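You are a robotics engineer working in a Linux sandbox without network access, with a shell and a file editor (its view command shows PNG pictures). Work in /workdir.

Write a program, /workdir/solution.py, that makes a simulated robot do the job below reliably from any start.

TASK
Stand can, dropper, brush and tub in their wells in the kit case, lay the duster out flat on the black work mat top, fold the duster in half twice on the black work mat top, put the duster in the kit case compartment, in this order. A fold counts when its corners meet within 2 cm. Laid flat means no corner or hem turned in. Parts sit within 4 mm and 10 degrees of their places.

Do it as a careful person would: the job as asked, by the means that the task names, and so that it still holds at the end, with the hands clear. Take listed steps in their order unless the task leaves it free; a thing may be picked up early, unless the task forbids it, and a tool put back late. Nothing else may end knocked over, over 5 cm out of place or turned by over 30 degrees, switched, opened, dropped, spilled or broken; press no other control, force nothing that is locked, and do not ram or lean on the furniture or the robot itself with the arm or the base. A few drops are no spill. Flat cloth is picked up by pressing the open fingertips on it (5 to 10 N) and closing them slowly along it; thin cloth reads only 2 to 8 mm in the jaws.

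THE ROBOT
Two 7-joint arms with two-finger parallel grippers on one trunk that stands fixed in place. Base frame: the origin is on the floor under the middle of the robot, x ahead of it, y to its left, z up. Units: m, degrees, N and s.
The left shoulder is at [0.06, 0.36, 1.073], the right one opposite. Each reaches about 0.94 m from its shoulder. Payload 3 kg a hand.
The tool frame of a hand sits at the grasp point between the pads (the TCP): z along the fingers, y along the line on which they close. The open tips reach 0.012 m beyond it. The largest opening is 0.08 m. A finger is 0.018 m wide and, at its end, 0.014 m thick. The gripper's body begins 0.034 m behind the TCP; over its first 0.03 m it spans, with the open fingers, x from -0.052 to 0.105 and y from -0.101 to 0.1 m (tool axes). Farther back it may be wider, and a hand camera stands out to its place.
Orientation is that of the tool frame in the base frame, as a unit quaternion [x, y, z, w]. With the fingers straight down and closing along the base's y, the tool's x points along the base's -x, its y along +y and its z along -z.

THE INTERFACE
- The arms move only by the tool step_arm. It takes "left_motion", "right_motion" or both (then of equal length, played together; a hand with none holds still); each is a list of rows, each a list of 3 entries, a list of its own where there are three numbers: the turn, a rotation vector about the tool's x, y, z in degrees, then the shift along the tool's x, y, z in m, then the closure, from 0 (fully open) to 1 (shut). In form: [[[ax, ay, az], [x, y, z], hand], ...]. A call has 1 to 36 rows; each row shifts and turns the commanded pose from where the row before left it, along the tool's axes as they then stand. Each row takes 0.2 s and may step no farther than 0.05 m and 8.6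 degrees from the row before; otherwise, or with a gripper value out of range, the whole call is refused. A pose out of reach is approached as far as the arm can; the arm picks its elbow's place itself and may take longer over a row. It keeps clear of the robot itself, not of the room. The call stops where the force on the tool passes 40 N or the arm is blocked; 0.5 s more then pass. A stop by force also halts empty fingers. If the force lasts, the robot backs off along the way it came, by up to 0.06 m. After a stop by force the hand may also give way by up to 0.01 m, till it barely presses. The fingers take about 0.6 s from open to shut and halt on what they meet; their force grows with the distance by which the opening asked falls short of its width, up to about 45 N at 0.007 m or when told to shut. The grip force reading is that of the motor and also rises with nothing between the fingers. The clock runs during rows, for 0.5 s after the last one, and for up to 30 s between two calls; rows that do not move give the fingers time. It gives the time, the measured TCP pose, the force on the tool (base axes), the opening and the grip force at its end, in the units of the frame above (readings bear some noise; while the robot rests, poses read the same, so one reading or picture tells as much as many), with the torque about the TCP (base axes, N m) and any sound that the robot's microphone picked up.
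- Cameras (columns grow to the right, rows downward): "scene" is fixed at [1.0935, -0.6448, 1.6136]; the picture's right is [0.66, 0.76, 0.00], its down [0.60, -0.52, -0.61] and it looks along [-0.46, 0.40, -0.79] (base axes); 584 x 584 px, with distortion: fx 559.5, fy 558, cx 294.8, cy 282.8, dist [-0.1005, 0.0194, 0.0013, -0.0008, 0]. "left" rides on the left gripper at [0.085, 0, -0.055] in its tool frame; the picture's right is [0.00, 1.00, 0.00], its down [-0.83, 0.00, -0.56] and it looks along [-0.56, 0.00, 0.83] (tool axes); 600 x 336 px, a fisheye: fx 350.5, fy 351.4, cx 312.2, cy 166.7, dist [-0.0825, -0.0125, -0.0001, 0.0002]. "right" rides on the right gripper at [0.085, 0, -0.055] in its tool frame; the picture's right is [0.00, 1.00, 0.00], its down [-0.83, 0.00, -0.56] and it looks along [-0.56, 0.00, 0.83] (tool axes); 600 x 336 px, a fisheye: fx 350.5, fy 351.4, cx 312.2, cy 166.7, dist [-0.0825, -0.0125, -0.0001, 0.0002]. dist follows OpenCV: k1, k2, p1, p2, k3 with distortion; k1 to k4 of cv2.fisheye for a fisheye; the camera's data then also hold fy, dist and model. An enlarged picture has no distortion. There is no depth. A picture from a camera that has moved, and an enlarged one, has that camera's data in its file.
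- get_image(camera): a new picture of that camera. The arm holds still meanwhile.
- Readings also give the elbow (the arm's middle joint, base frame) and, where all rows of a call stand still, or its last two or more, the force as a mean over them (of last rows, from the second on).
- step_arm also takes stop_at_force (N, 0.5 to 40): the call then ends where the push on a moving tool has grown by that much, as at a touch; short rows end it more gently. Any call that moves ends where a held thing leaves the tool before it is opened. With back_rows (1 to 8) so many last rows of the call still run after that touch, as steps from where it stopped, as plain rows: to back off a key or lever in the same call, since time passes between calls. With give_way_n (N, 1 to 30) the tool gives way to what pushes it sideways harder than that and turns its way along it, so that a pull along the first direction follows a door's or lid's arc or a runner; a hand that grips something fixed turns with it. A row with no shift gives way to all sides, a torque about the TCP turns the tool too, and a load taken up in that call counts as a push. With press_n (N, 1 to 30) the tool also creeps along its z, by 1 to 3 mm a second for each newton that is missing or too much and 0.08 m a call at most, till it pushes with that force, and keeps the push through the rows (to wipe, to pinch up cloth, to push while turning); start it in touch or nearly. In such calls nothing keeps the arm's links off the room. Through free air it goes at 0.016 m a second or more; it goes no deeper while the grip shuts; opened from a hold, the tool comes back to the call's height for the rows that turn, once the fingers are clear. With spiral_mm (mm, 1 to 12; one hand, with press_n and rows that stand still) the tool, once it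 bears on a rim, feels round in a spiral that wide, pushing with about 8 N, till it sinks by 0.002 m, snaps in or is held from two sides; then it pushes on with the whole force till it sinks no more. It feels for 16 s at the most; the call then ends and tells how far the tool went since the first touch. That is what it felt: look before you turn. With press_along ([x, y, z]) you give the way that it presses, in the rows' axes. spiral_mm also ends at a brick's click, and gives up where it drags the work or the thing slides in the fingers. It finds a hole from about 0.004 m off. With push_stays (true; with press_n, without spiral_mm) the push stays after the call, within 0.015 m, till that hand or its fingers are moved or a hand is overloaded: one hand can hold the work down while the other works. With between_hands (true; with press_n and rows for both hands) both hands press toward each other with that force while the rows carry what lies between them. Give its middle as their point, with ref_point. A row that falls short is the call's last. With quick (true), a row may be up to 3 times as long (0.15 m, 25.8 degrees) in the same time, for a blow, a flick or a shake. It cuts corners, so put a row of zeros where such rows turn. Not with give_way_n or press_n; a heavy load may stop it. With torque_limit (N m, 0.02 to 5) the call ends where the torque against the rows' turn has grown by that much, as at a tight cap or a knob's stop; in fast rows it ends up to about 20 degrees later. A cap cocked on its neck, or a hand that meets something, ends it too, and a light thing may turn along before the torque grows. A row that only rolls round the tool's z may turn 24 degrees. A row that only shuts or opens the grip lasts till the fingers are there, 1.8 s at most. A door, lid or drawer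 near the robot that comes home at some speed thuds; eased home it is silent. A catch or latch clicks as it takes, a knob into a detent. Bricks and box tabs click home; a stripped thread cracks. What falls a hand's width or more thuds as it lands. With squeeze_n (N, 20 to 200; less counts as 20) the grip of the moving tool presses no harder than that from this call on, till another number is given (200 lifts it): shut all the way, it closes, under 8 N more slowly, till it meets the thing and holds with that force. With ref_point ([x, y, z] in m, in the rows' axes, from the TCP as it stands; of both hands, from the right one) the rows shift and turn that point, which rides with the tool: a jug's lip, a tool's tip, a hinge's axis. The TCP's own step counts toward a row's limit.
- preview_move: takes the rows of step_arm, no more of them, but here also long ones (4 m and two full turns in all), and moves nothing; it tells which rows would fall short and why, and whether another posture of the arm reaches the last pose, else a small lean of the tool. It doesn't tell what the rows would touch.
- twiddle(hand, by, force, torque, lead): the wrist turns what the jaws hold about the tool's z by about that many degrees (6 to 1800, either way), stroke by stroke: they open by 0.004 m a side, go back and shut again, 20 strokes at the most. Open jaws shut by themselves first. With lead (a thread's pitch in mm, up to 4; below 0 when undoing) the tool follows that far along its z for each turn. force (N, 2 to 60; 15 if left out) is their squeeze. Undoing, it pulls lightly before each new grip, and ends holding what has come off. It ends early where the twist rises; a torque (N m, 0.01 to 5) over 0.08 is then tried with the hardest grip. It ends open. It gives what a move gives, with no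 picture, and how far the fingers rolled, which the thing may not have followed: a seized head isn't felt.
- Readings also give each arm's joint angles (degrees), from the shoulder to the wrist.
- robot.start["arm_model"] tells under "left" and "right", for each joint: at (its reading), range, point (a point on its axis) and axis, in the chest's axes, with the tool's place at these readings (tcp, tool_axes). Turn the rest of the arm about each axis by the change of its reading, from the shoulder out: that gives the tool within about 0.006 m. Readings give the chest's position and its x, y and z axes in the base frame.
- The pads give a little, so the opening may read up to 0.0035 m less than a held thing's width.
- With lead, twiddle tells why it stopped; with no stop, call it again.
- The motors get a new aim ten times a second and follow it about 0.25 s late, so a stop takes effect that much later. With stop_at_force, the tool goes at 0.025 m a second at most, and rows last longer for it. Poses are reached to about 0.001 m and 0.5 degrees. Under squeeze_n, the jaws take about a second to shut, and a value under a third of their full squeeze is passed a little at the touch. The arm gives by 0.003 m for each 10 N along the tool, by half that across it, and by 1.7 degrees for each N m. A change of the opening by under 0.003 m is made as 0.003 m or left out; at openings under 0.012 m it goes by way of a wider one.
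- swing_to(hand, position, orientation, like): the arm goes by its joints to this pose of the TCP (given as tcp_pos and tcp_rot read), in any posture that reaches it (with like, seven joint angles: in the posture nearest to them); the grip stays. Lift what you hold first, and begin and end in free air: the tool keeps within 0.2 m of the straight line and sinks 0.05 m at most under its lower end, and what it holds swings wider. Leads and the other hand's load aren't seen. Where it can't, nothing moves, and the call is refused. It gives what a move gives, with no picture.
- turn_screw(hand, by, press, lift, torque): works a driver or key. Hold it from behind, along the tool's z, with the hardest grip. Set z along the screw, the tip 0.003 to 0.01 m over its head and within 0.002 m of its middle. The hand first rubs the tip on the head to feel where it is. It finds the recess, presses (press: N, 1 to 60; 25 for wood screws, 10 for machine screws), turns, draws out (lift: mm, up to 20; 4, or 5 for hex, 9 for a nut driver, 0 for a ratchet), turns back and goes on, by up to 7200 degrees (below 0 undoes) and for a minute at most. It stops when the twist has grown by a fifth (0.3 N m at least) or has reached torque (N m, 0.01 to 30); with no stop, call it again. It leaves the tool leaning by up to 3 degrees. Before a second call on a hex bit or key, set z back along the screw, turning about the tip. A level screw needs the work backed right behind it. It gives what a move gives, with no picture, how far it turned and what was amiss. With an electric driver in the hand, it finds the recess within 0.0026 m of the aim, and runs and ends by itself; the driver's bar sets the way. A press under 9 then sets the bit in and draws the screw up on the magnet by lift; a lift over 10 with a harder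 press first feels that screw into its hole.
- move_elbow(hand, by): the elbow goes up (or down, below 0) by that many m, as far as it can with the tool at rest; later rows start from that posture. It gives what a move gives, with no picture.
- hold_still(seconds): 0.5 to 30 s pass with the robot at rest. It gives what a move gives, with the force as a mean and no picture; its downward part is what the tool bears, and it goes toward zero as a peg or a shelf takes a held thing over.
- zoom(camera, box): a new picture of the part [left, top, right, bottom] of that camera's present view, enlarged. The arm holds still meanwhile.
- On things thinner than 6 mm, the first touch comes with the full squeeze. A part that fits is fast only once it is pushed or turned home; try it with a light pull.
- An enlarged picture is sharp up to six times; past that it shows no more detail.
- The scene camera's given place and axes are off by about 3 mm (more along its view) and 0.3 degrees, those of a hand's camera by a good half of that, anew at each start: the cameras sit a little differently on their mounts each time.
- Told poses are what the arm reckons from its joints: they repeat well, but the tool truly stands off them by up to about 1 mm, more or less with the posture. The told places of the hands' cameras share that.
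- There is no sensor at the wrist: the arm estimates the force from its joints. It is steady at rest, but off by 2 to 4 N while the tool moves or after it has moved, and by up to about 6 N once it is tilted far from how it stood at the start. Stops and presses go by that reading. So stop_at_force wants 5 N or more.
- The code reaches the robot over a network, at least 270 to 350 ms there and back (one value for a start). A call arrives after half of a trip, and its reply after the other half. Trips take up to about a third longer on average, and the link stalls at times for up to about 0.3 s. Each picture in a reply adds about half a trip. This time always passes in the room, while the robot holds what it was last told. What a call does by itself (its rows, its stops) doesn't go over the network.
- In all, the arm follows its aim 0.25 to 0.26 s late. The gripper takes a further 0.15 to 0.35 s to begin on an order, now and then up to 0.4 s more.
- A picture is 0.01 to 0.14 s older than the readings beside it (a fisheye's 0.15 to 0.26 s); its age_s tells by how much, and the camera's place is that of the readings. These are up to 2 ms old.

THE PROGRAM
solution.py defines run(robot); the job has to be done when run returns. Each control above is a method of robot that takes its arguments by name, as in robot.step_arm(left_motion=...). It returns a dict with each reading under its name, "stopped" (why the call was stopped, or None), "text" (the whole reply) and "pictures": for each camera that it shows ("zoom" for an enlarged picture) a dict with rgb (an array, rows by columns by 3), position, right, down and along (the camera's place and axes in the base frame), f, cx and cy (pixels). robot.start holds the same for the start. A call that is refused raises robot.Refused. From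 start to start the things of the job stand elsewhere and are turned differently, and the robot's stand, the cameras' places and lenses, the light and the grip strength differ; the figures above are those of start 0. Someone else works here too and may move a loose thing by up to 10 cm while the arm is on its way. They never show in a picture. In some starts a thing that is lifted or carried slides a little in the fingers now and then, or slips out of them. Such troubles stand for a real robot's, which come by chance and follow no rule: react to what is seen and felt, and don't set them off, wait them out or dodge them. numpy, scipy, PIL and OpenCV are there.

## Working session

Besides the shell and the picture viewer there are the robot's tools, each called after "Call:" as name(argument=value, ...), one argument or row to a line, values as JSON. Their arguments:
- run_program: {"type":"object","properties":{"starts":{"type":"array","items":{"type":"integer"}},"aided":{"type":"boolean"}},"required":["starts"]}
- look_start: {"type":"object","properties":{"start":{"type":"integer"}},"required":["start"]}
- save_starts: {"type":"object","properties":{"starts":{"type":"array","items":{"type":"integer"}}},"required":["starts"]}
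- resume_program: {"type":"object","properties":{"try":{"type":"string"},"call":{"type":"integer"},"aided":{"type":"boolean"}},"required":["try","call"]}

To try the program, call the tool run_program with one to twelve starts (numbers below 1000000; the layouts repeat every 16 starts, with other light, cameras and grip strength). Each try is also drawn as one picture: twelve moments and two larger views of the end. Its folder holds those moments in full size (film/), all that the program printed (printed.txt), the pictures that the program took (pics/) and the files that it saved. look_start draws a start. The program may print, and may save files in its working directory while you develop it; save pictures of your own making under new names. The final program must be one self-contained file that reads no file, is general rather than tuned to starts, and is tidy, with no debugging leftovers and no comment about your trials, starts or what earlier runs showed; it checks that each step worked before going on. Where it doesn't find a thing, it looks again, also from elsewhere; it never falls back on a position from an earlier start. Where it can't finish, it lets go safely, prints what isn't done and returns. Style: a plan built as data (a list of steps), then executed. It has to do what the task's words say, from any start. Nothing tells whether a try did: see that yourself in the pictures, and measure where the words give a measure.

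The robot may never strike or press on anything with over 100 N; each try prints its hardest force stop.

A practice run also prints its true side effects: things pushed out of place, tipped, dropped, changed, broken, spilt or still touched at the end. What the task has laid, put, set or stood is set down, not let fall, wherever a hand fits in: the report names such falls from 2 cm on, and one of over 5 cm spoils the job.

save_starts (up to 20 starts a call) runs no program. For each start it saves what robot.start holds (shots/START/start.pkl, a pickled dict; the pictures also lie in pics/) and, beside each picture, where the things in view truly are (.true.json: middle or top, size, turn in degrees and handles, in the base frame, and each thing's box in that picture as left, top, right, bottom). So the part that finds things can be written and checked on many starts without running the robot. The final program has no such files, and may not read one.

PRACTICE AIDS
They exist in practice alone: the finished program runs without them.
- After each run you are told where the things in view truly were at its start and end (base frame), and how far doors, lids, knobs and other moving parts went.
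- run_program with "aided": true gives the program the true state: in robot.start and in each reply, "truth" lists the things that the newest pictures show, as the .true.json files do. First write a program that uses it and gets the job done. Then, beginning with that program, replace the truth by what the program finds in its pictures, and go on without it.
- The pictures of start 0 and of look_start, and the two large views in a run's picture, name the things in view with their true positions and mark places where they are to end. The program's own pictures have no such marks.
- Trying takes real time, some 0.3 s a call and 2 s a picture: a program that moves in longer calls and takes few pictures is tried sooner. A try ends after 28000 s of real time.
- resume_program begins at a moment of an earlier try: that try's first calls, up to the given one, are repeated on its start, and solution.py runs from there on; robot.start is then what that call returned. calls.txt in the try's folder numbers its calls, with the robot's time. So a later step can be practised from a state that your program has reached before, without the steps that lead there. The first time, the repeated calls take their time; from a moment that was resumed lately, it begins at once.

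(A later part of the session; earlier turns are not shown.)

Call:
run_program(
  starts=[268,269,270,271,272,273,274,275,276,277,278,279],
  aided=true,
)

```text
start 268: the program ran to its end; ended at 392 s after 171 calls; force stops 0; side effects: none; picture: runs/102_start268/film.png
truly, at the start (base frame, m): spray can middle [0.795, -0.376, 0.794], turned -94.0 degrees; oil dropper middle [0.859, -0.375, 0.777], turned 65.0 degrees; dusting brush middle [0.942, -0.28, 0.785], turned 164.0 degrees; swab tub middle [0.664, -0.358, 0.779], turned -119.0 degrees; duster middle [0.677, 0.145, 0.756], its own corners [[0.593, 0.236, 0.746], [0.573, 0.054, 0.745], [0.783, 0.055, 0.745], [0.786, 0.236, 0.745]], 52% lying open; black work mat top top [0.73, -0.145, 0.742], turned -90.0 degrees; kit case compartment top [0.675, -0.517, 0.744], turned -90.0 degrees; rag dish middle [0.68, 0.145, 0.751], turned -90.0 degrees; kit case middle [0.71, -0.517, 0.757], turned -90.0 degrees; new battery middle [0.62, 0.288, 0.771], turned -82.0 degrees; thick lens middle [0.718, 0.36, 0.85], turned -90.0 degrees; sponge middle [0.2, -0.67, 0.776]; reflector cup middle [0.718, 0.36, 0.833], turned -90.0 degrees; lantern head middle [0.718, 0.36, 0.825], turned -90.0 degrees
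truly, at the end (base frame, m): spray can middle [0.801, -0.446, 0.798], turned -93.0 degrees; oil dropper middle [0.8, -0.492, 0.781], turned -145.0 degrees; dusting brush middle [0.8, -0.532, 0.789], turned -156.0 degrees; swab tub middle [0.798, -0.587, 0.783], turned -78.0 degrees; duster middle [0.662, -0.507, 0.748], its own corners [[0.726, -0.441, 0.745], [0.716, -0.436, 0.745], [0.708, -0.43, 0.749], [0.72, -0.44, 0.745]], 28% lying open; black work mat top top [0.73, -0.145, 0.742], turned -90.0 degrees; kit case compartment top [0.675, -0.517, 0.744], turned -90.0 degrees; thick lens middle [0.718, 0.36, 0.85], turned -90.0 degrees; reflector cup middle [0.718, 0.36, 0.833], turned -90.0 degrees; lantern head middle [0.718, 0.36, 0.825], turned -90.0 degrees; kit case middle [0.71, -0.517, 0.757], turned -90.0 degrees; new battery middle [0.62, 0.288, 0.771], turned -82.0 degrees; lantern body middle [0.718, 0.36, 0.769], turned -90.0 degrees; sponge middle [0.2, -0.67, 0.776]
all done
f1 [7,1][2,1] w3.2/4.4 S[6,-1,185] 11 f2 11 [[2,2],[-6,1],[-1,-6],[5,3]] w8.4 end 20 end 21

start 269: the program ran to its end; ended at 385 s after 172 calls; force stops 0; side effects: none; picture: runs/102_start269/film.png
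truly, at the start (base frame, m): spray can middle [0.882, -0.387, 0.794], turned -176.0 degrees; oil dropper middle [0.614, -0.378, 0.777], turned 47.0 degrees; dusting brush middle [0.673, -0.355, 0.785], turned -101.0 degrees; swab tub middle [0.764, -0.35, 0.779], turned -75.0 degrees; duster middle [0.667, 0.151, 0.756], its own corners [[0.585, 0.244, 0.746], [0.561, 0.063, 0.745], [0.771, 0.059, 0.745], [0.777, 0.24, 0.745]], 54% lying open; black work mat top top [0.73, -0.145, 0.742], turned -90.0 degrees; kit case compartment top [0.675, -0.517, 0.744], turned -90.0 degrees; rag dish middle [0.67, 0.151, 0.751], turned -91.0 degrees; new battery middle [0.62, 0.288, 0.771], turned -82.0 degrees; thick lens middle [0.718, 0.36, 0.85], turned -90.0 degrees; reflector cup middle [0.718, 0.36, 0.833], turned -90.0 degrees; lantern head middle [0.718, 0.36, 0.825], turned -90.0 degrees
truly, at the end (base frame, m): spray can middle [0.8, -0.445, 0.798], turned -175.0 degrees; oil dropper middle [0.799, -0.491, 0.781], turned 57.0 degrees; dusting brush middle [0.8, -0.531, 0.789], turned -60.0 degrees; swab tub middle [0.799, -0.584, 0.783], turned -5.0 degrees; duster middle [0.667, -0.51, 0.748], its own corners [[0.732, -0.446, 0.745], [0.726, -0.438, 0.745], [0.719, -0.438, 0.747], [0.724, -0.443, 0.747]], 27% lying open; black work mat top top [0.73, -0.145, 0.742], turned -90.0 degrees; kit case compartment top [0.675, -0.517, 0.744], turned -90.0 degrees; thick lens middle [0.718, 0.36, 0.85], turned -90.0 degrees; lantern head middle [0.718, 0.36, 0.825], turned -90.0 degrees; kit case middle [0.71, -0.517, 0.757], turned -90.0 degrees; new battery middle [0.62, 0.288, 0.771], turned -82.0 degrees; lantern body middle [0.718, 0.36, 0.769], turned -90.0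 degrees; sponge middle [0.2, -0.67, 0.776]
all done
f1 [6,0][2,0] w3.5/4.7 S[7,0,182] 12 f2 12 [[0,3],[-6,2],[1,-6],[5,2]] w10.7 end 14 end 15

start 270: the program ran to its end; ended at 369 s after 170 calls; force stops 0; side effects: none; picture: runs/102_start270/film.png
truly, at the start (base frame, m): spray can middle [0.806, -0.336, 0.794], turned -51.0 degrees; oil dropper middle [0.632, -0.258, 0.779], turned -163.0 degrees; dusting brush middle [0.631, -0.375, 0.785], turned -118.0 degrees; swab tub middle [0.736, -0.351, 0.779], turned -96.0 degrees; duster middle [0.667, 0.153, 0.756], its own corners [[0.584, 0.246, 0.746], [0.562, 0.064, 0.745], [0.772, 0.061, 0.745], [0.777, 0.242, 0.745]], 53% lying open; black work mat top top [0.73, -0.145, 0.742], turned -90.0 degrees; kit case compartment top [0.675, -0.517, 0.744], turned -90.0 degrees; kit case middle [0.71, -0.517, 0.757], turned -90.0 degrees; rag dish middle [0.669, 0.153, 0.751], turned -91.0 degrees; new battery middle [0.62, 0.288, 0.771], turned -82.0 degrees
truly, at the end (base frame, m): spray can middle [0.8, -0.446, 0.798], turned -50.0 degrees; oil dropper middle [0.8, -0.491, 0.781], turned -83.0 degrees; dusting brush middle [0.8, -0.532, 0.789], turned -89.0 degrees; swab tub middle [0.799, -0.585, 0.783], turned -47.0 degrees; duster middle [0.66, -0.515, 0.75], its own corners [[0.724, -0.449, 0.745], [0.717, -0.446, 0.745], [0.709, -0.441, 0.747], [0.705, -0.44, 0.748]], 27% lying open; black work mat top top [0.73, -0.145, 0.742], turned -90.0 degrees; kit case compartment top [0.675, -0.518, 0.744], turned -90.0 degrees; thick lens middle [0.718, 0.36, 0.85], turned -90.0 degrees; lantern head middle [0.718, 0.36, 0.825], turned -90.0 degrees; kit case middle [0.71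, -0.518, 0.757], turned -90.0 degrees; new battery middle [0.62, 0.288, 0.771], turned -82.0 degrees; lantern body middle [0.718, 0.36, 0.769], turned -90.0 degrees; sponge middle [0.2, -0.67, 0.776]
all done
f1 [7,-2][3,1] w3.5/3.8 S[4,-2,168] 16 f2 15 [[-4,7],[-6,3],[2,-7],[8,-3]] w7.7 end 19 end 21

start 271: the program ran to its end; ended at 413 s after 176 calls; force stops 0; side effects: none; picture: runs/102_start271/film.png
truly, at the start (base frame, m): spray can middle [0.836, -0.36, 0.794], turned -116.0 degrees; oil dropper middle [0.583, -0.36, 0.777], turned -171.0 degrees; dusting brush middle [0.677, -0.369, 0.785], turned 157.0 degrees; swab tub middle [0.757, -0.357, 0.779], turned -82.0 degrees; duster middle [0.677, 0.149, 0.756], its own corners [[0.595, 0.242, 0.746], [0.57, 0.06, 0.745], [0.78, 0.056, 0.745], [0.787, 0.236, 0.745]], 54% lying open; black work mat top top [0.73, -0.145, 0.742], turned -90.0 degrees; kit case compartment top [0.675, -0.517, 0.744], turned -90.0 degrees; rag dish middle [0.679, 0.148, 0.751], turned -92.0 degrees; new battery middle [0.62, 0.288, 0.771], turned -82.0 degrees; thick lens middle [0.718, 0.36, 0.85], turned -90.0 degrees; kit case middle [0.71, -0.517, 0.757], turned -90.0 degrees; reflector cup middle [0.718, 0.36, 0.833], turned -90.0 degrees; lantern head middle [0.718, 0.36, 0.825], turned -90.0 degrees; light puck middle [0.718, 0.36, 0.826], turned -90.0 degrees
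truly, at the end (base frame, m): spray can middle [0.8, -0.446, 0.798], turned -116.0 degrees; oil dropper middle [0.8, -0.492, 0.781], turned -111.0 degrees; dusting brush middle [0.798, -0.532, 0.789], turned -173.0 degrees; swab tub middle [0.799, -0.586, 0.783], turned -22.0 degrees; duster middle [0.665, -0.511, 0.749], its own corners [[0.735, -0.444, 0.746], [0.723, -0.449, 0.745], [0.723, -0.448, 0.746], [0.728, -0.444, 0.746]], 26% lying open; black work mat top top [0.73, -0.145, 0.742], turned -90.0 degrees; kit case compartment top [0.675, -0.517, 0.744], turned -90.0 degrees; thick lens middle [0.718, 0.36, 0.85], turned -90.0 degrees; reflector cup middle [0.718, 0.36, 0.833], turned -90.0 degrees; lantern head middle [0.718, 0.36, 0.825], turned -90.0 degrees; light puck middle [0.718, 0.36, 0.826], turned -90.0 degrees; kit case middle [0.71, -0.517, 0.757], turned -90.0 degrees; new battery middle [0.62, 0.288, 0.771], turned -82.0 degrees; lantern body middle [0.718, 0.36, 0.769], turned -90.0 degrees; sponge middle [0.2, -0.67, 0.776]
all done
f1 [9,0][2,2] w3.3/4.2 S[2,4,172] Bl 13 13 f2 13 [[0,5],[-5,0],[0,-8],[5,3]] w3.9 end 11 end 13

start 272: the program ran to its end; ended at 518 s after 233 calls; force stops 0; side effects: none; picture: runs/102_start272/film.png
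truly, at the start (base frame, m): spray can middle [0.676, -0.421, 0.794], turned 55.0 degrees; oil dropper middle [0.837, -0.4, 0.777], turned 15.0 degrees; dusting brush middle [0.759, -0.409, 0.785], turned 17.0 degrees; swab tub middle [0.906, -0.482, 0.779], turned 120.0 degrees; duster middle [0.677, 0.079, 0.756], its own corners [[0.595, 0.172, 0.746], [0.572, -0.01, 0.745], [0.782, -0.013, 0.745], [0.787, 0.168, 0.745]], 54% lying open; black work mat top top [0.73, -0.195, 0.742], turned -90.0 degrees; kit case compartment top [0.675, -0.567, 0.744], turned -90.0 degrees; rag dish middle [0.68, 0.079, 0.751], turned -91.0 degrees; new battery middle [0.62, 0.238, 0.771], turned -82.0 degrees; kit case middle [0.71, -0.567, 0.757], turned -90.0 degrees; thick lens middle [0.718, 0.31, 0.85], turned -90.0 degrees; reflector cup middle [0.718, 0.31, 0.833], turned -90.0 degrees; lantern head middle [0.718, 0.31, 0.825], turned -90.0 degrees; sponge middle [0.2, -0.72, 0.776]; lantern body middle [0.718, 0.31, 0.769], turned -90.0 degrees
truly, at the end (base frame, m): spray can middle [0.8, -0.495, 0.798], turned 55.0 degrees; oil dropper middle [0.799, -0.54, 0.781], turned -64.0 degrees; dusting brush middle [0.799, -0.581, 0.789], turned 77.0 degrees; swab tub middle [0.799, -0.635, 0.783], turned -170.0 degrees; duster middle [0.667, -0.562, 0.749], its own corners [[0.732, -0.499, 0.746], [0.727, -0.497, 0.745], [0.724, -0.485, 0.75], [0.723, -0.499, 0.748]], 27% lying open; black work mat top top [0.73, -0.195, 0.742], turned -90.0 degrees; kit case compartment top [0.675, -0.567, 0.744], turned -90.0 degrees; thick lens middle [0.718, 0.31, 0.85], turned -90.0 degrees; kit case middle [0.71, -0.567, 0.757], turned -90.0 degrees; reflector cup middle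 [0.718, 0.31, 0.833], turned -90.0 degrees; lantern head middle [0.718, 0.31, 0.825], turned -90.0 degrees; new battery middle [0.62, 0.238, 0.771], turned -82.0 degrees; lantern body middle [0.718, 0.31, 0.769], turned -90.0 degrees
stand the dropper in its well: stopped in row 5 (right hand): the held thing left the tool
stand the dropper in its well: stopped in row 8 (right hand): the held thing left the tool
all done
f1 [5,3][2,2] w3.5/3.7 S[6,1,192] 14 f2 13 [[-2,2],[-1,3],[-2,-8],[5,3]] w8.8 end 16 end 17

start 273: the program ran to its end; ended at 683 s after 309 calls; force stops 0; side effects: none; picture: runs/102_start273/film.png
truly, at the start (base frame, m): spray can middle [0.773, -0.356, 0.794], turned -177.0 degrees; oil dropper middle [0.687, -0.364, 0.777], turned 154.0 degrees; dusting brush middle [0.614, -0.33, 0.786], turned 77.0 degrees; swab tub middle [0.942, -0.356, 0.779], turned -161.0 degrees; duster middle [0.738, 0.13, 0.756], its own corners [[0.653, 0.221, 0.746], [0.634, 0.039, 0.745], [0.844, 0.04, 0.745], [0.845, 0.221, 0.745]], 54% lying open; black work mat top top [0.78, -0.145, 0.742], turned -90.0 degrees; kit case compartment top [0.725, -0.517, 0.744], turned -90.0 degrees; rag dish middle [0.74, 0.13, 0.751], turned -90.0 degrees; new battery middle [0.67, 0.288, 0.771], turned -82.0 degrees; thick lens middle [0.768, 0.36, 0.85], turned -90.0 degrees; reflector cup middle [0.768, 0.36, 0.833], turned -90.0 degrees; lantern head middle [0.768, 0.36, 0.825], turned -90.0 degrees; scrap tray middle [0.912, 0.26, 0.755], turned -90.0 degrees; lantern body middle [0.768, 0.36, 0.769], turned -90.0 degrees
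truly, at the end (base frame, m): spray can middle [0.831, -0.457, 0.798], turned -176.0 degrees; oil dropper middle [0.83, -0.504, 0.781], turned 131.0 degrees; dusting brush middle [0.828, -0.544, 0.789], turned 115.0 degrees; swab tub middle [0.826, -0.599, 0.783], turned 34.0 degrees; duster middle [0.696, -0.521, 0.749], its own corners [[0.771, -0.468, 0.745], [0.761, -0.461, 0.745], [0.755, -0.46, 0.747], [0.749, -0.445, 0.748]], 28% lying open; black work mat top top [0.78, -0.145, 0.742], turned -90.0 degrees; kit case compartment top [0.704, -0.525, 0.744], turned -93.0 degrees; thick lens middle [0.768, 0.36, 0.85], turned -90.0 degrees; kit case middle [0.739, -0.526, 0.757], turned -93.0 degrees; new battery middle [0.67, 0.288, 0.771], turned -82.0 degrees; lantern head middle [0.768, 0.36, 0.825], turned -90.0 degrees; sponge middle [0.25, -0.67, 0.776]; lantern body middle [0.768, 0.36, 0.769], turned -90.0 degrees
stand the tub in its well: stopped in row 5 (right hand): the held thing left the tool
stand the tub in its well: the tub does not go into its well
all done
f1 [7,1][2,1] w3.4/4.0 S[4,3,176] 29 f2 29 [[-7,16],[-3,-7],[3,-11],[7,2]] w6.3 end 32 end 32

start 274: the program ran to its end; ended at 297 s after 154 calls; force stops 6, the hardest at 66 N; side effects: none; picture: runs/102_start274/film.png
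truly, at the start (base frame, m): spray can middle [0.912, -0.382, 0.794], turned 56.0 degrees; oil dropper middle [0.584, -0.354, 0.777], turned -126.0 degrees; dusting brush middle [0.648, -0.381, 0.785], turned 71.0 degrees; swab tub middle [0.821, -0.341, 0.779], turned -124.0 degrees; duster middle [0.682, 0.125, 0.756], its own corners [[0.601, 0.219, 0.746], [0.575, 0.038, 0.745], [0.785, 0.032, 0.745], [0.793, 0.212, 0.745]], 53% lying open; black work mat top top [0.73, -0.145, 0.742], turned -90.0 degrees; kit case compartment top [0.675, -0.517, 0.744], turned -90.0 degrees; rag dish middle [0.685, 0.125, 0.751], turned -92.0 degrees; new battery middle [0.62, 0.288, 0.771], turned -82.0 degrees; thick lens middle [0.718, 0.36, 0.85], turned -90.0 degrees; reflector cup middle [0.718, 0.36, 0.833], turned -90.0 degrees; lantern head middle [0.718, 0.36, 0.825], turned -90.0 degrees; kit case middle [0.71, -0.517, 0.757], turned -90.0 degrees; lantern body middle [0.718, 0.36, 0.769], turned -90.0 degrees; scrap tray middle [0.862, 0.26, 0.755], turned -90.0 degrees; sponge middle [0.2, -0.67, 0.776]
truly, at the end (base frame, m): spray can middle [0.799, -0.448, 0.798], turned 56.0 degrees; oil dropper middle [0.801, -0.492, 0.781], turned -67.0 degrees; dusting brush middle [0.801, -0.534, 0.789], turned 101.0 degrees; swab tub middle [0.8, -0.588, 0.783], turned -94.0 degrees; duster middle [0.763, -0.143, 0.747], its own corners [[0.79, -0.017, 0.743], [0.793, -0.278, 0.744], [0.623, -0.245, 0.743], [0.737, -0.015, 0.743]], 65% lying open; black work mat top top [0.73, -0.145, 0.742], turned -90.0 degrees; kit case compartment top [0.676, -0.518, 0.744], turned -90.0 degrees; thick lens middle [0.718, 0.36, 0.85], turned -90.0 degrees; reflector cup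 middle [0.718, 0.36, 0.833], turned -90.0 degrees; lantern head middle [0.718, 0.36, 0.825], turned -90.0 degrees; kit case middle [0.711, -0.518, 0.757], turned -90.0 degrees; new battery middle [0.62, 0.288, 0.771], turned -82.0 degrees; lantern body middle [0.718, 0.36, 0.769], turned -90.0 degrees; sponge middle [0.2, -0.67, 0.776]
open the duster out on the mat: it does not look right
open the duster out on the mat: e tool passed its limit at 66 N (the readings are from after the stop)
open the duster out on the mat: e tool passed its limit at 40 N (the readings are from after the stop)
open the duster out on the mat: e tool passed its limit at 40 N (the readings are from after the stop)
open the duster out on the mat: e tool passed its limit at 40 N (the readings are from after the stop)
open the duster out on the mat: e tool passed its limit at 40 N (the readings are from after the stop)
open the duster out on the mat: e tool passed its limit at 40 N (the readings are from after the stop)
not done: open the duster out on the mat; lay the duster flat; fold the duster once; fold the duster again; put the duster in the compartment

start 275: the program ran to its end; ended at 406 s after 184 calls; force stops 0; side effects: none; picture: runs/102_start275/film.png
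truly, at the start (base frame, m): spray can middle [0.933, -0.355, 0.794], turned -153.0 degrees; oil dropper middle [0.583, -0.359, 0.777], turned -29.0 degrees; dusting brush middle [0.645, -0.38, 0.785], turned -97.0 degrees; swab tub middle [0.722, -0.35, 0.779], turned -81.0 degrees; duster middle [0.676, 0.133, 0.756], its own corners [[0.591, 0.223, 0.746], [0.574, 0.04, 0.745], [0.784, 0.044, 0.745], [0.783, 0.225, 0.745]], 55% lying open; black work mat top top [0.73, -0.145, 0.742], turned -90.0 degrees; kit case compartment top [0.675, -0.517, 0.744], turned -90.0 degrees; rag dish middle [0.679, 0.133, 0.751], turned -89.0 degrees; new battery middle [0.62, 0.288, 0.771], turned -82.0 degrees; kit case middle [0.71, -0.517, 0.757], turned -90.0 degrees; thick lens middle [0.718, 0.36, 0.85], turned -90.0 degrees; reflector cup middle [0.718, 0.36, 0.833], turned -90.0 degrees; lantern head middle [0.718, 0.36, 0.825], turned -90.0 degrees; lantern body middle [0.718, 0.36, 0.769], turned -90.0 degrees; scrap tray middle [0.862, 0.26, 0.755], turned -90.0 degrees
truly, at the end (base frame, m): spray can middle [0.799, -0.446, 0.798], turned -143.0 degrees; oil dropper middle [0.8, -0.492, 0.781], turned 31.0 degrees; dusting brush middle [0.8, -0.533, 0.789], turned -56.0 degrees; swab tub middle [0.799, -0.586, 0.783], turned -41.0 degrees; duster middle [0.667, -0.505, 0.748], its own corners [[0.739, -0.448, 0.745], [0.732, -0.44, 0.745], [0.728, -0.439, 0.747], [0.726, -0.439, 0.749]], 27% lying open; black work mat top top [0.73, -0.145, 0.742], turned -90.0 degrees; kit case compartment top [0.675, -0.518, 0.744], turned -90.0 degrees; thick lens middle [0.718, 0.36, 0.85], turned -90.0 degrees; lantern head middle [0.718, 0.36, 0.825], turned -90.0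 degrees; kit case middle [0.71, -0.518, 0.757], turned -90.0 degrees; new battery middle [0.62, 0.288, 0.771], turned -82.0 degrees; lantern body middle [0.718, 0.36, 0.769], turned -90.0 degrees; sponge middle [0.2, -0.67, 0.776]
all done
f1 [6,2][2,3] w3.1/4.7 S[1,4,185] Bl 14 9 f2 11 [[0,3],[-5,1],[-1,-5],[6,1]] w9.9 end 15 end 16

start 276: the program ran to its end; ended at 418 s after 184 calls; force stops 0; side effects: none; picture: runs/102_start276/film.png
truly, at the start (base frame, m): spray can middle [0.896, -0.428, 0.794], turned 105.0 degrees; oil dropper middle [0.709, -0.367, 0.777], turned 77.0 degrees; dusting brush middle [0.78, -0.343, 0.785], turned 126.0 degrees; swab tub middle [0.847, -0.353, 0.779], turned 93.0 degrees; duster middle [0.672, 0.145, 0.756], its own corners [[0.592, 0.24, 0.746], [0.564, 0.058, 0.745], [0.774, 0.051, 0.745], [0.784, 0.231, 0.745]], 54% lying open; black work mat top top [0.73, -0.145, 0.742], turned -90.0 degrees; kit case compartment top [0.675, -0.517, 0.744], turned -90.0 degrees; rag dish middle [0.674, 0.145, 0.751], turned -92.0 degrees; new battery middle [0.62, 0.288, 0.771], turned -82.0 degrees; thick lens middle [0.718, 0.36, 0.85], turned -90.0 degrees; reflector cup middle [0.718, 0.36, 0.833], turned -90.0 degrees; lantern head middle [0.718, 0.36, 0.825], turned -90.0 degrees; light puck middle [0.718, 0.36, 0.826], turned -90.0 degrees; kit case middle [0.71, -0.517, 0.757], turned -90.0 degrees
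truly, at the end (base frame, m): spray can middle [0.799, -0.445, 0.798], turned 105.0 degrees; oil dropper middle [0.8, -0.491, 0.781], turned 167.0 degrees; dusting brush middle [0.799, -0.531, 0.789], turned -164.0 degrees; swab tub middle [0.799, -0.585, 0.783], turned 133.0 degrees; duster middle [0.669, -0.505, 0.748], its own corners [[0.739, -0.446, 0.745], [0.73, -0.438, 0.745], [0.725, -0.43, 0.749], [0.728, -0.441, 0.748]], 28% lying open; black work mat top top [0.73, -0.145, 0.742], turned -90.0 degrees; kit case compartment top [0.675, -0.517, 0.744], turned -90.0 degrees; thick lens middle [0.718, 0.36, 0.85], turned -90.0 degrees; reflector cup middle [0.718, 0.36, 0.833], turned -90.0 degrees; lantern head middle [0.718, 0.36, 0.825], turned -90.0 degrees; light puck middle [0.718, 0.36, 0.826], turned -90.0 degrees; kit case middle [0.71, -0.517, 0.757], turned -90.0 degrees; new battery middle [0.62, 0.288, 0.771], turned -82.0 degrees; lantern body middle [0.718, 0.36, 0.769], turned -90.0 degrees; sponge middle [0.2, -0.67, 0.776]
all done
f1 [6,3][2,2] w3.1/3.4 S[6,-3,174] Bl 14 Bl 10 f2 10 [[-1,2],[-4,3],[-1,-6],[6,1]] w9.6 end 21 end 22

start 277: the program ran to its end; ended at 566 s after 240 calls; force stops 0; side effects: none; picture: runs/102_start277/film.png
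truly, at the start (base frame, m): spray can middle [0.881, -0.376, 0.794], turned 160.0 degrees; oil dropper middle [0.586, -0.354, 0.777], turned 40.0 degrees; dusting brush middle [0.667, -0.329, 0.786], turned -104.0 degrees; swab tub middle [0.732, -0.362, 0.779], turned -95.0 degrees; duster middle [0.668, 0.14, 0.756], its own corners [[0.582, 0.23, 0.746], [0.566, 0.047, 0.745], [0.776, 0.052, 0.745], [0.774, 0.233, 0.745]], 54% lying open; black work mat top top [0.73, -0.145, 0.742], turned -90.0 degrees; kit case compartment top [0.675, -0.517, 0.744], turned -90.0 degrees; rag dish middle [0.67, 0.14, 0.751], turned -89.0 degrees; new battery middle [0.62, 0.288, 0.771], turned -82.0 degrees; thick lens middle [0.718, 0.36, 0.85], turned -90.0 degrees; reflector cup middle [0.718, 0.36, 0.833], turned -90.0 degrees; lantern head middle [0.718, 0.36, 0.825], turned -90.0 degrees; lantern body middle [0.718, 0.36, 0.769], turned -90.0 degrees; scrap tray middle [0.862, 0.26, 0.755], turned -90.0 degrees; sponge middle [0.2, -0.67, 0.776]; dead battery middle [0.85, 0.47, 0.771], turned -90.0 degrees
truly, at the end (base frame, m): spray can middle [0.8, -0.446, 0.798], turned 159.0 degrees; oil dropper middle [0.8, -0.49, 0.781], turned 100.0 degrees; dusting brush middle [0.799, -0.53, 0.789], turned -100.0 degrees; swab tub middle [0.799, -0.585, 0.783], turned -46.0 degrees; duster middle [0.667, -0.507, 0.749], its own corners [[0.734, -0.446, 0.748], [0.73, -0.445, 0.745], [0.727, -0.435, 0.748], [0.728, -0.444, 0.749]], 26% lying open; black work mat top top [0.73, -0.145, 0.742], turned -90.0 degrees; kit case compartment top [0.675, -0.517, 0.744], turned -90.0 degrees; thick lens middle [0.718, 0.36, 0.85], turned -90.0 degrees; reflector cup middle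 [0.718, 0.36, 0.833], turned -90.0 degrees; lantern head middle [0.718, 0.36, 0.825], turned -90.0 degrees; kit case middle [0.71, -0.517, 0.757], turned -90.0 degrees; new battery middle [0.62, 0.288, 0.771], turned -82.0 degrees; lantern body middle [0.718, 0.36, 0.769], turned -90.0 degrees; sponge middle [0.2, -0.67, 0.776]
stand the brush in its well: stopped in row 5 (right hand): the held thing left the tool
stand the brush in its well: stopped in row 34 (right hand): the held thing left the tool
all done
f1 [5,3][2,3] w3.8/5.0 S[0,4,184] 9 f2 10 [[0,1],[-3,3],[-2,-6],[5,1]] w10.1 end 11 end 13

start 278: the program ran to its end; ended at 408 s after 196 calls; force stops 0; side effects: none; picture: runs/102_start278/film.png
truly, at the start (base frame, m): spray can middle [0.936, -0.42, 0.794], turned 52.0 degrees; oil dropper middle [0.615, -0.37, 0.777], turned -17.0 degrees; dusting brush middle [0.557, -0.382, 0.785], turned -79.0 degrees; swab tub middle [0.767, -0.352, 0.779], turned 163.0 degrees; duster middle [0.676, 0.136, 0.756], its own corners [[0.582, 0.217, 0.746], [0.584, 0.033, 0.745], [0.793, 0.06, 0.745], [0.773, 0.24, 0.745]], 54% lying open; black work mat top top [0.73, -0.145, 0.742], turned -90.0 degrees; kit case compartment top [0.675, -0.517, 0.744], turned -90.0 degrees; rag dish middle [0.679, 0.136, 0.751], turned -83.0 degrees; new battery middle [0.62, 0.288, 0.771], turned -82.0 degrees; kit case middle [0.71, -0.517, 0.757], turned -90.0 degrees; thick lens middle [0.718, 0.36, 0.85], turned -90.0 degrees; reflector cup middle [0.718, 0.36, 0.833], turned -90.0 degrees; lantern head middle [0.718, 0.36, 0.825], turned -90.0 degrees; lantern body middle [0.718, 0.36, 0.769], turned -90.0 degrees
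truly, at the end (base frame, m): spray can middle [0.799, -0.447, 0.798], turned 62.0 degrees; oil dropper middle [0.798, -0.492, 0.781], turned -77.0 degrees; dusting brush middle [0.799, -0.533, 0.789], turned -39.0 degrees; swab tub middle [0.799, -0.587, 0.783], turned -119.0 degrees; duster middle [0.668, -0.508, 0.749], its own corners [[0.741, -0.451, 0.745], [0.724, -0.439, 0.746], [0.719, -0.434, 0.748], [0.728, -0.446, 0.747]], 27% lying open; black work mat top top [0.73, -0.145, 0.742], turned -90.0 degrees; kit case compartment top [0.674, -0.519, 0.744], turned -90.0 degrees; thick lens middle [0.718, 0.36, 0.85], turned -90.0 degrees; reflector cup middle [0.718, 0.36, 0.833], turned -90.0 degrees; lantern head middle [0.718, 0.36, 0.825], turned -90.0 degrees; kit case middle [0.709, -0.518, 0.757], turned -90.0 degrees; new battery middle [0.62, 0.288, 0.771], turned -82.0 degrees; lantern body middle [0.718, 0.36, 0.769], turned -90.0 degrees; sponge middle [0.2, -0.67, 0.776]
stand the tub in its well: stopped in row 4 (right hand): the held thing left the tool
all done
f1 [10,2][1,0] w3.9/4.1 S[6,5,185] 13 f2 12 [[-2,3],[-4,1],[1,-7],[6,3]] w7.8 end 28 end 28

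start 279: the program ran to its end; ended at 375 s after 169 calls; force stops 0; side effects: none; picture: runs/102_start279/film.png
truly, at the start (base frame, m): spray can middle [0.898, -0.437, 0.794], turned -59.0 degrees; oil dropper middle [0.555, -0.325, 0.777], turned 127.0 degrees; dusting brush middle [0.613, -0.372, 0.785], turned -38.0 degrees; swab tub middle [0.821, -0.338, 0.779], turned 123.0 degrees; duster middle [0.67, 0.126, 0.756], its own corners [[0.59, 0.22, 0.746], [0.562, 0.039, 0.745], [0.772, 0.032, 0.745], [0.782, 0.212, 0.745]], 54% lying open; black work mat top top [0.73, -0.145, 0.742], turned -90.0 degrees; kit case compartment top [0.675, -0.517, 0.744], turned -90.0 degrees; rag dish middle [0.672, 0.126, 0.751], turned -92.0 degrees; kit case middle [0.71, -0.517, 0.757], turned -90.0 degrees; new battery middle [0.62, 0.288, 0.771], turned -82.0 degrees; thick lens middle [0.718, 0.36, 0.85], turned -90.0 degrees; reflector cup middle [0.718, 0.36, 0.833], turned -90.0 degrees; lantern head middle [0.718, 0.36, 0.825], turned -90.0 degrees; light puck middle [0.718, 0.36, 0.826], turned -90.0 degrees
truly, at the end (base frame, m): spray can middle [0.799, -0.447, 0.798], turned -58.0 degrees; oil dropper middle [0.8, -0.492, 0.781], turned -173.0 degrees; dusting brush middle [0.8, -0.533, 0.789], turned -7.0 degrees; swab tub middle [0.801, -0.587, 0.783], turned 153.0 degrees; duster middle [0.661, -0.509, 0.748], its own corners [[0.723, -0.442, 0.745], [0.715, -0.436, 0.745], [0.707, -0.434, 0.748], [0.717, -0.439, 0.745]], 27% lying open; black work mat top top [0.73, -0.145, 0.742], turned -90.0 degrees; kit case compartment top [0.676, -0.518, 0.744], turned -90.0 degrees; thick lens middle [0.718, 0.36, 0.85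], turned -90.0 degrees; reflector cup middle [0.718, 0.36, 0.833], turned -90.0 degrees; lantern head middle [0.718, 0.36, 0.825], turned -90.0 degrees; light puck middle [0.718, 0.36, 0.826], turned -90.0 degrees; kit case middle [0.711, -0.518, 0.757], turned -90.0 degrees; new battery middle [0.62, 0.288, 0.771], turned -82.0 degrees; lantern body middle [0.718, 0.36, 0.769], turned -90.0 degrees; sponge middle [0.2, -0.67, 0.776]
all done
f1 [6,0][1,0] w3.3/4.3 S[4,-2,182] 13 f2 13 [[3,3],[-7,1],[-1,-6],[5,2]] w8.9 end 17 end 18
```

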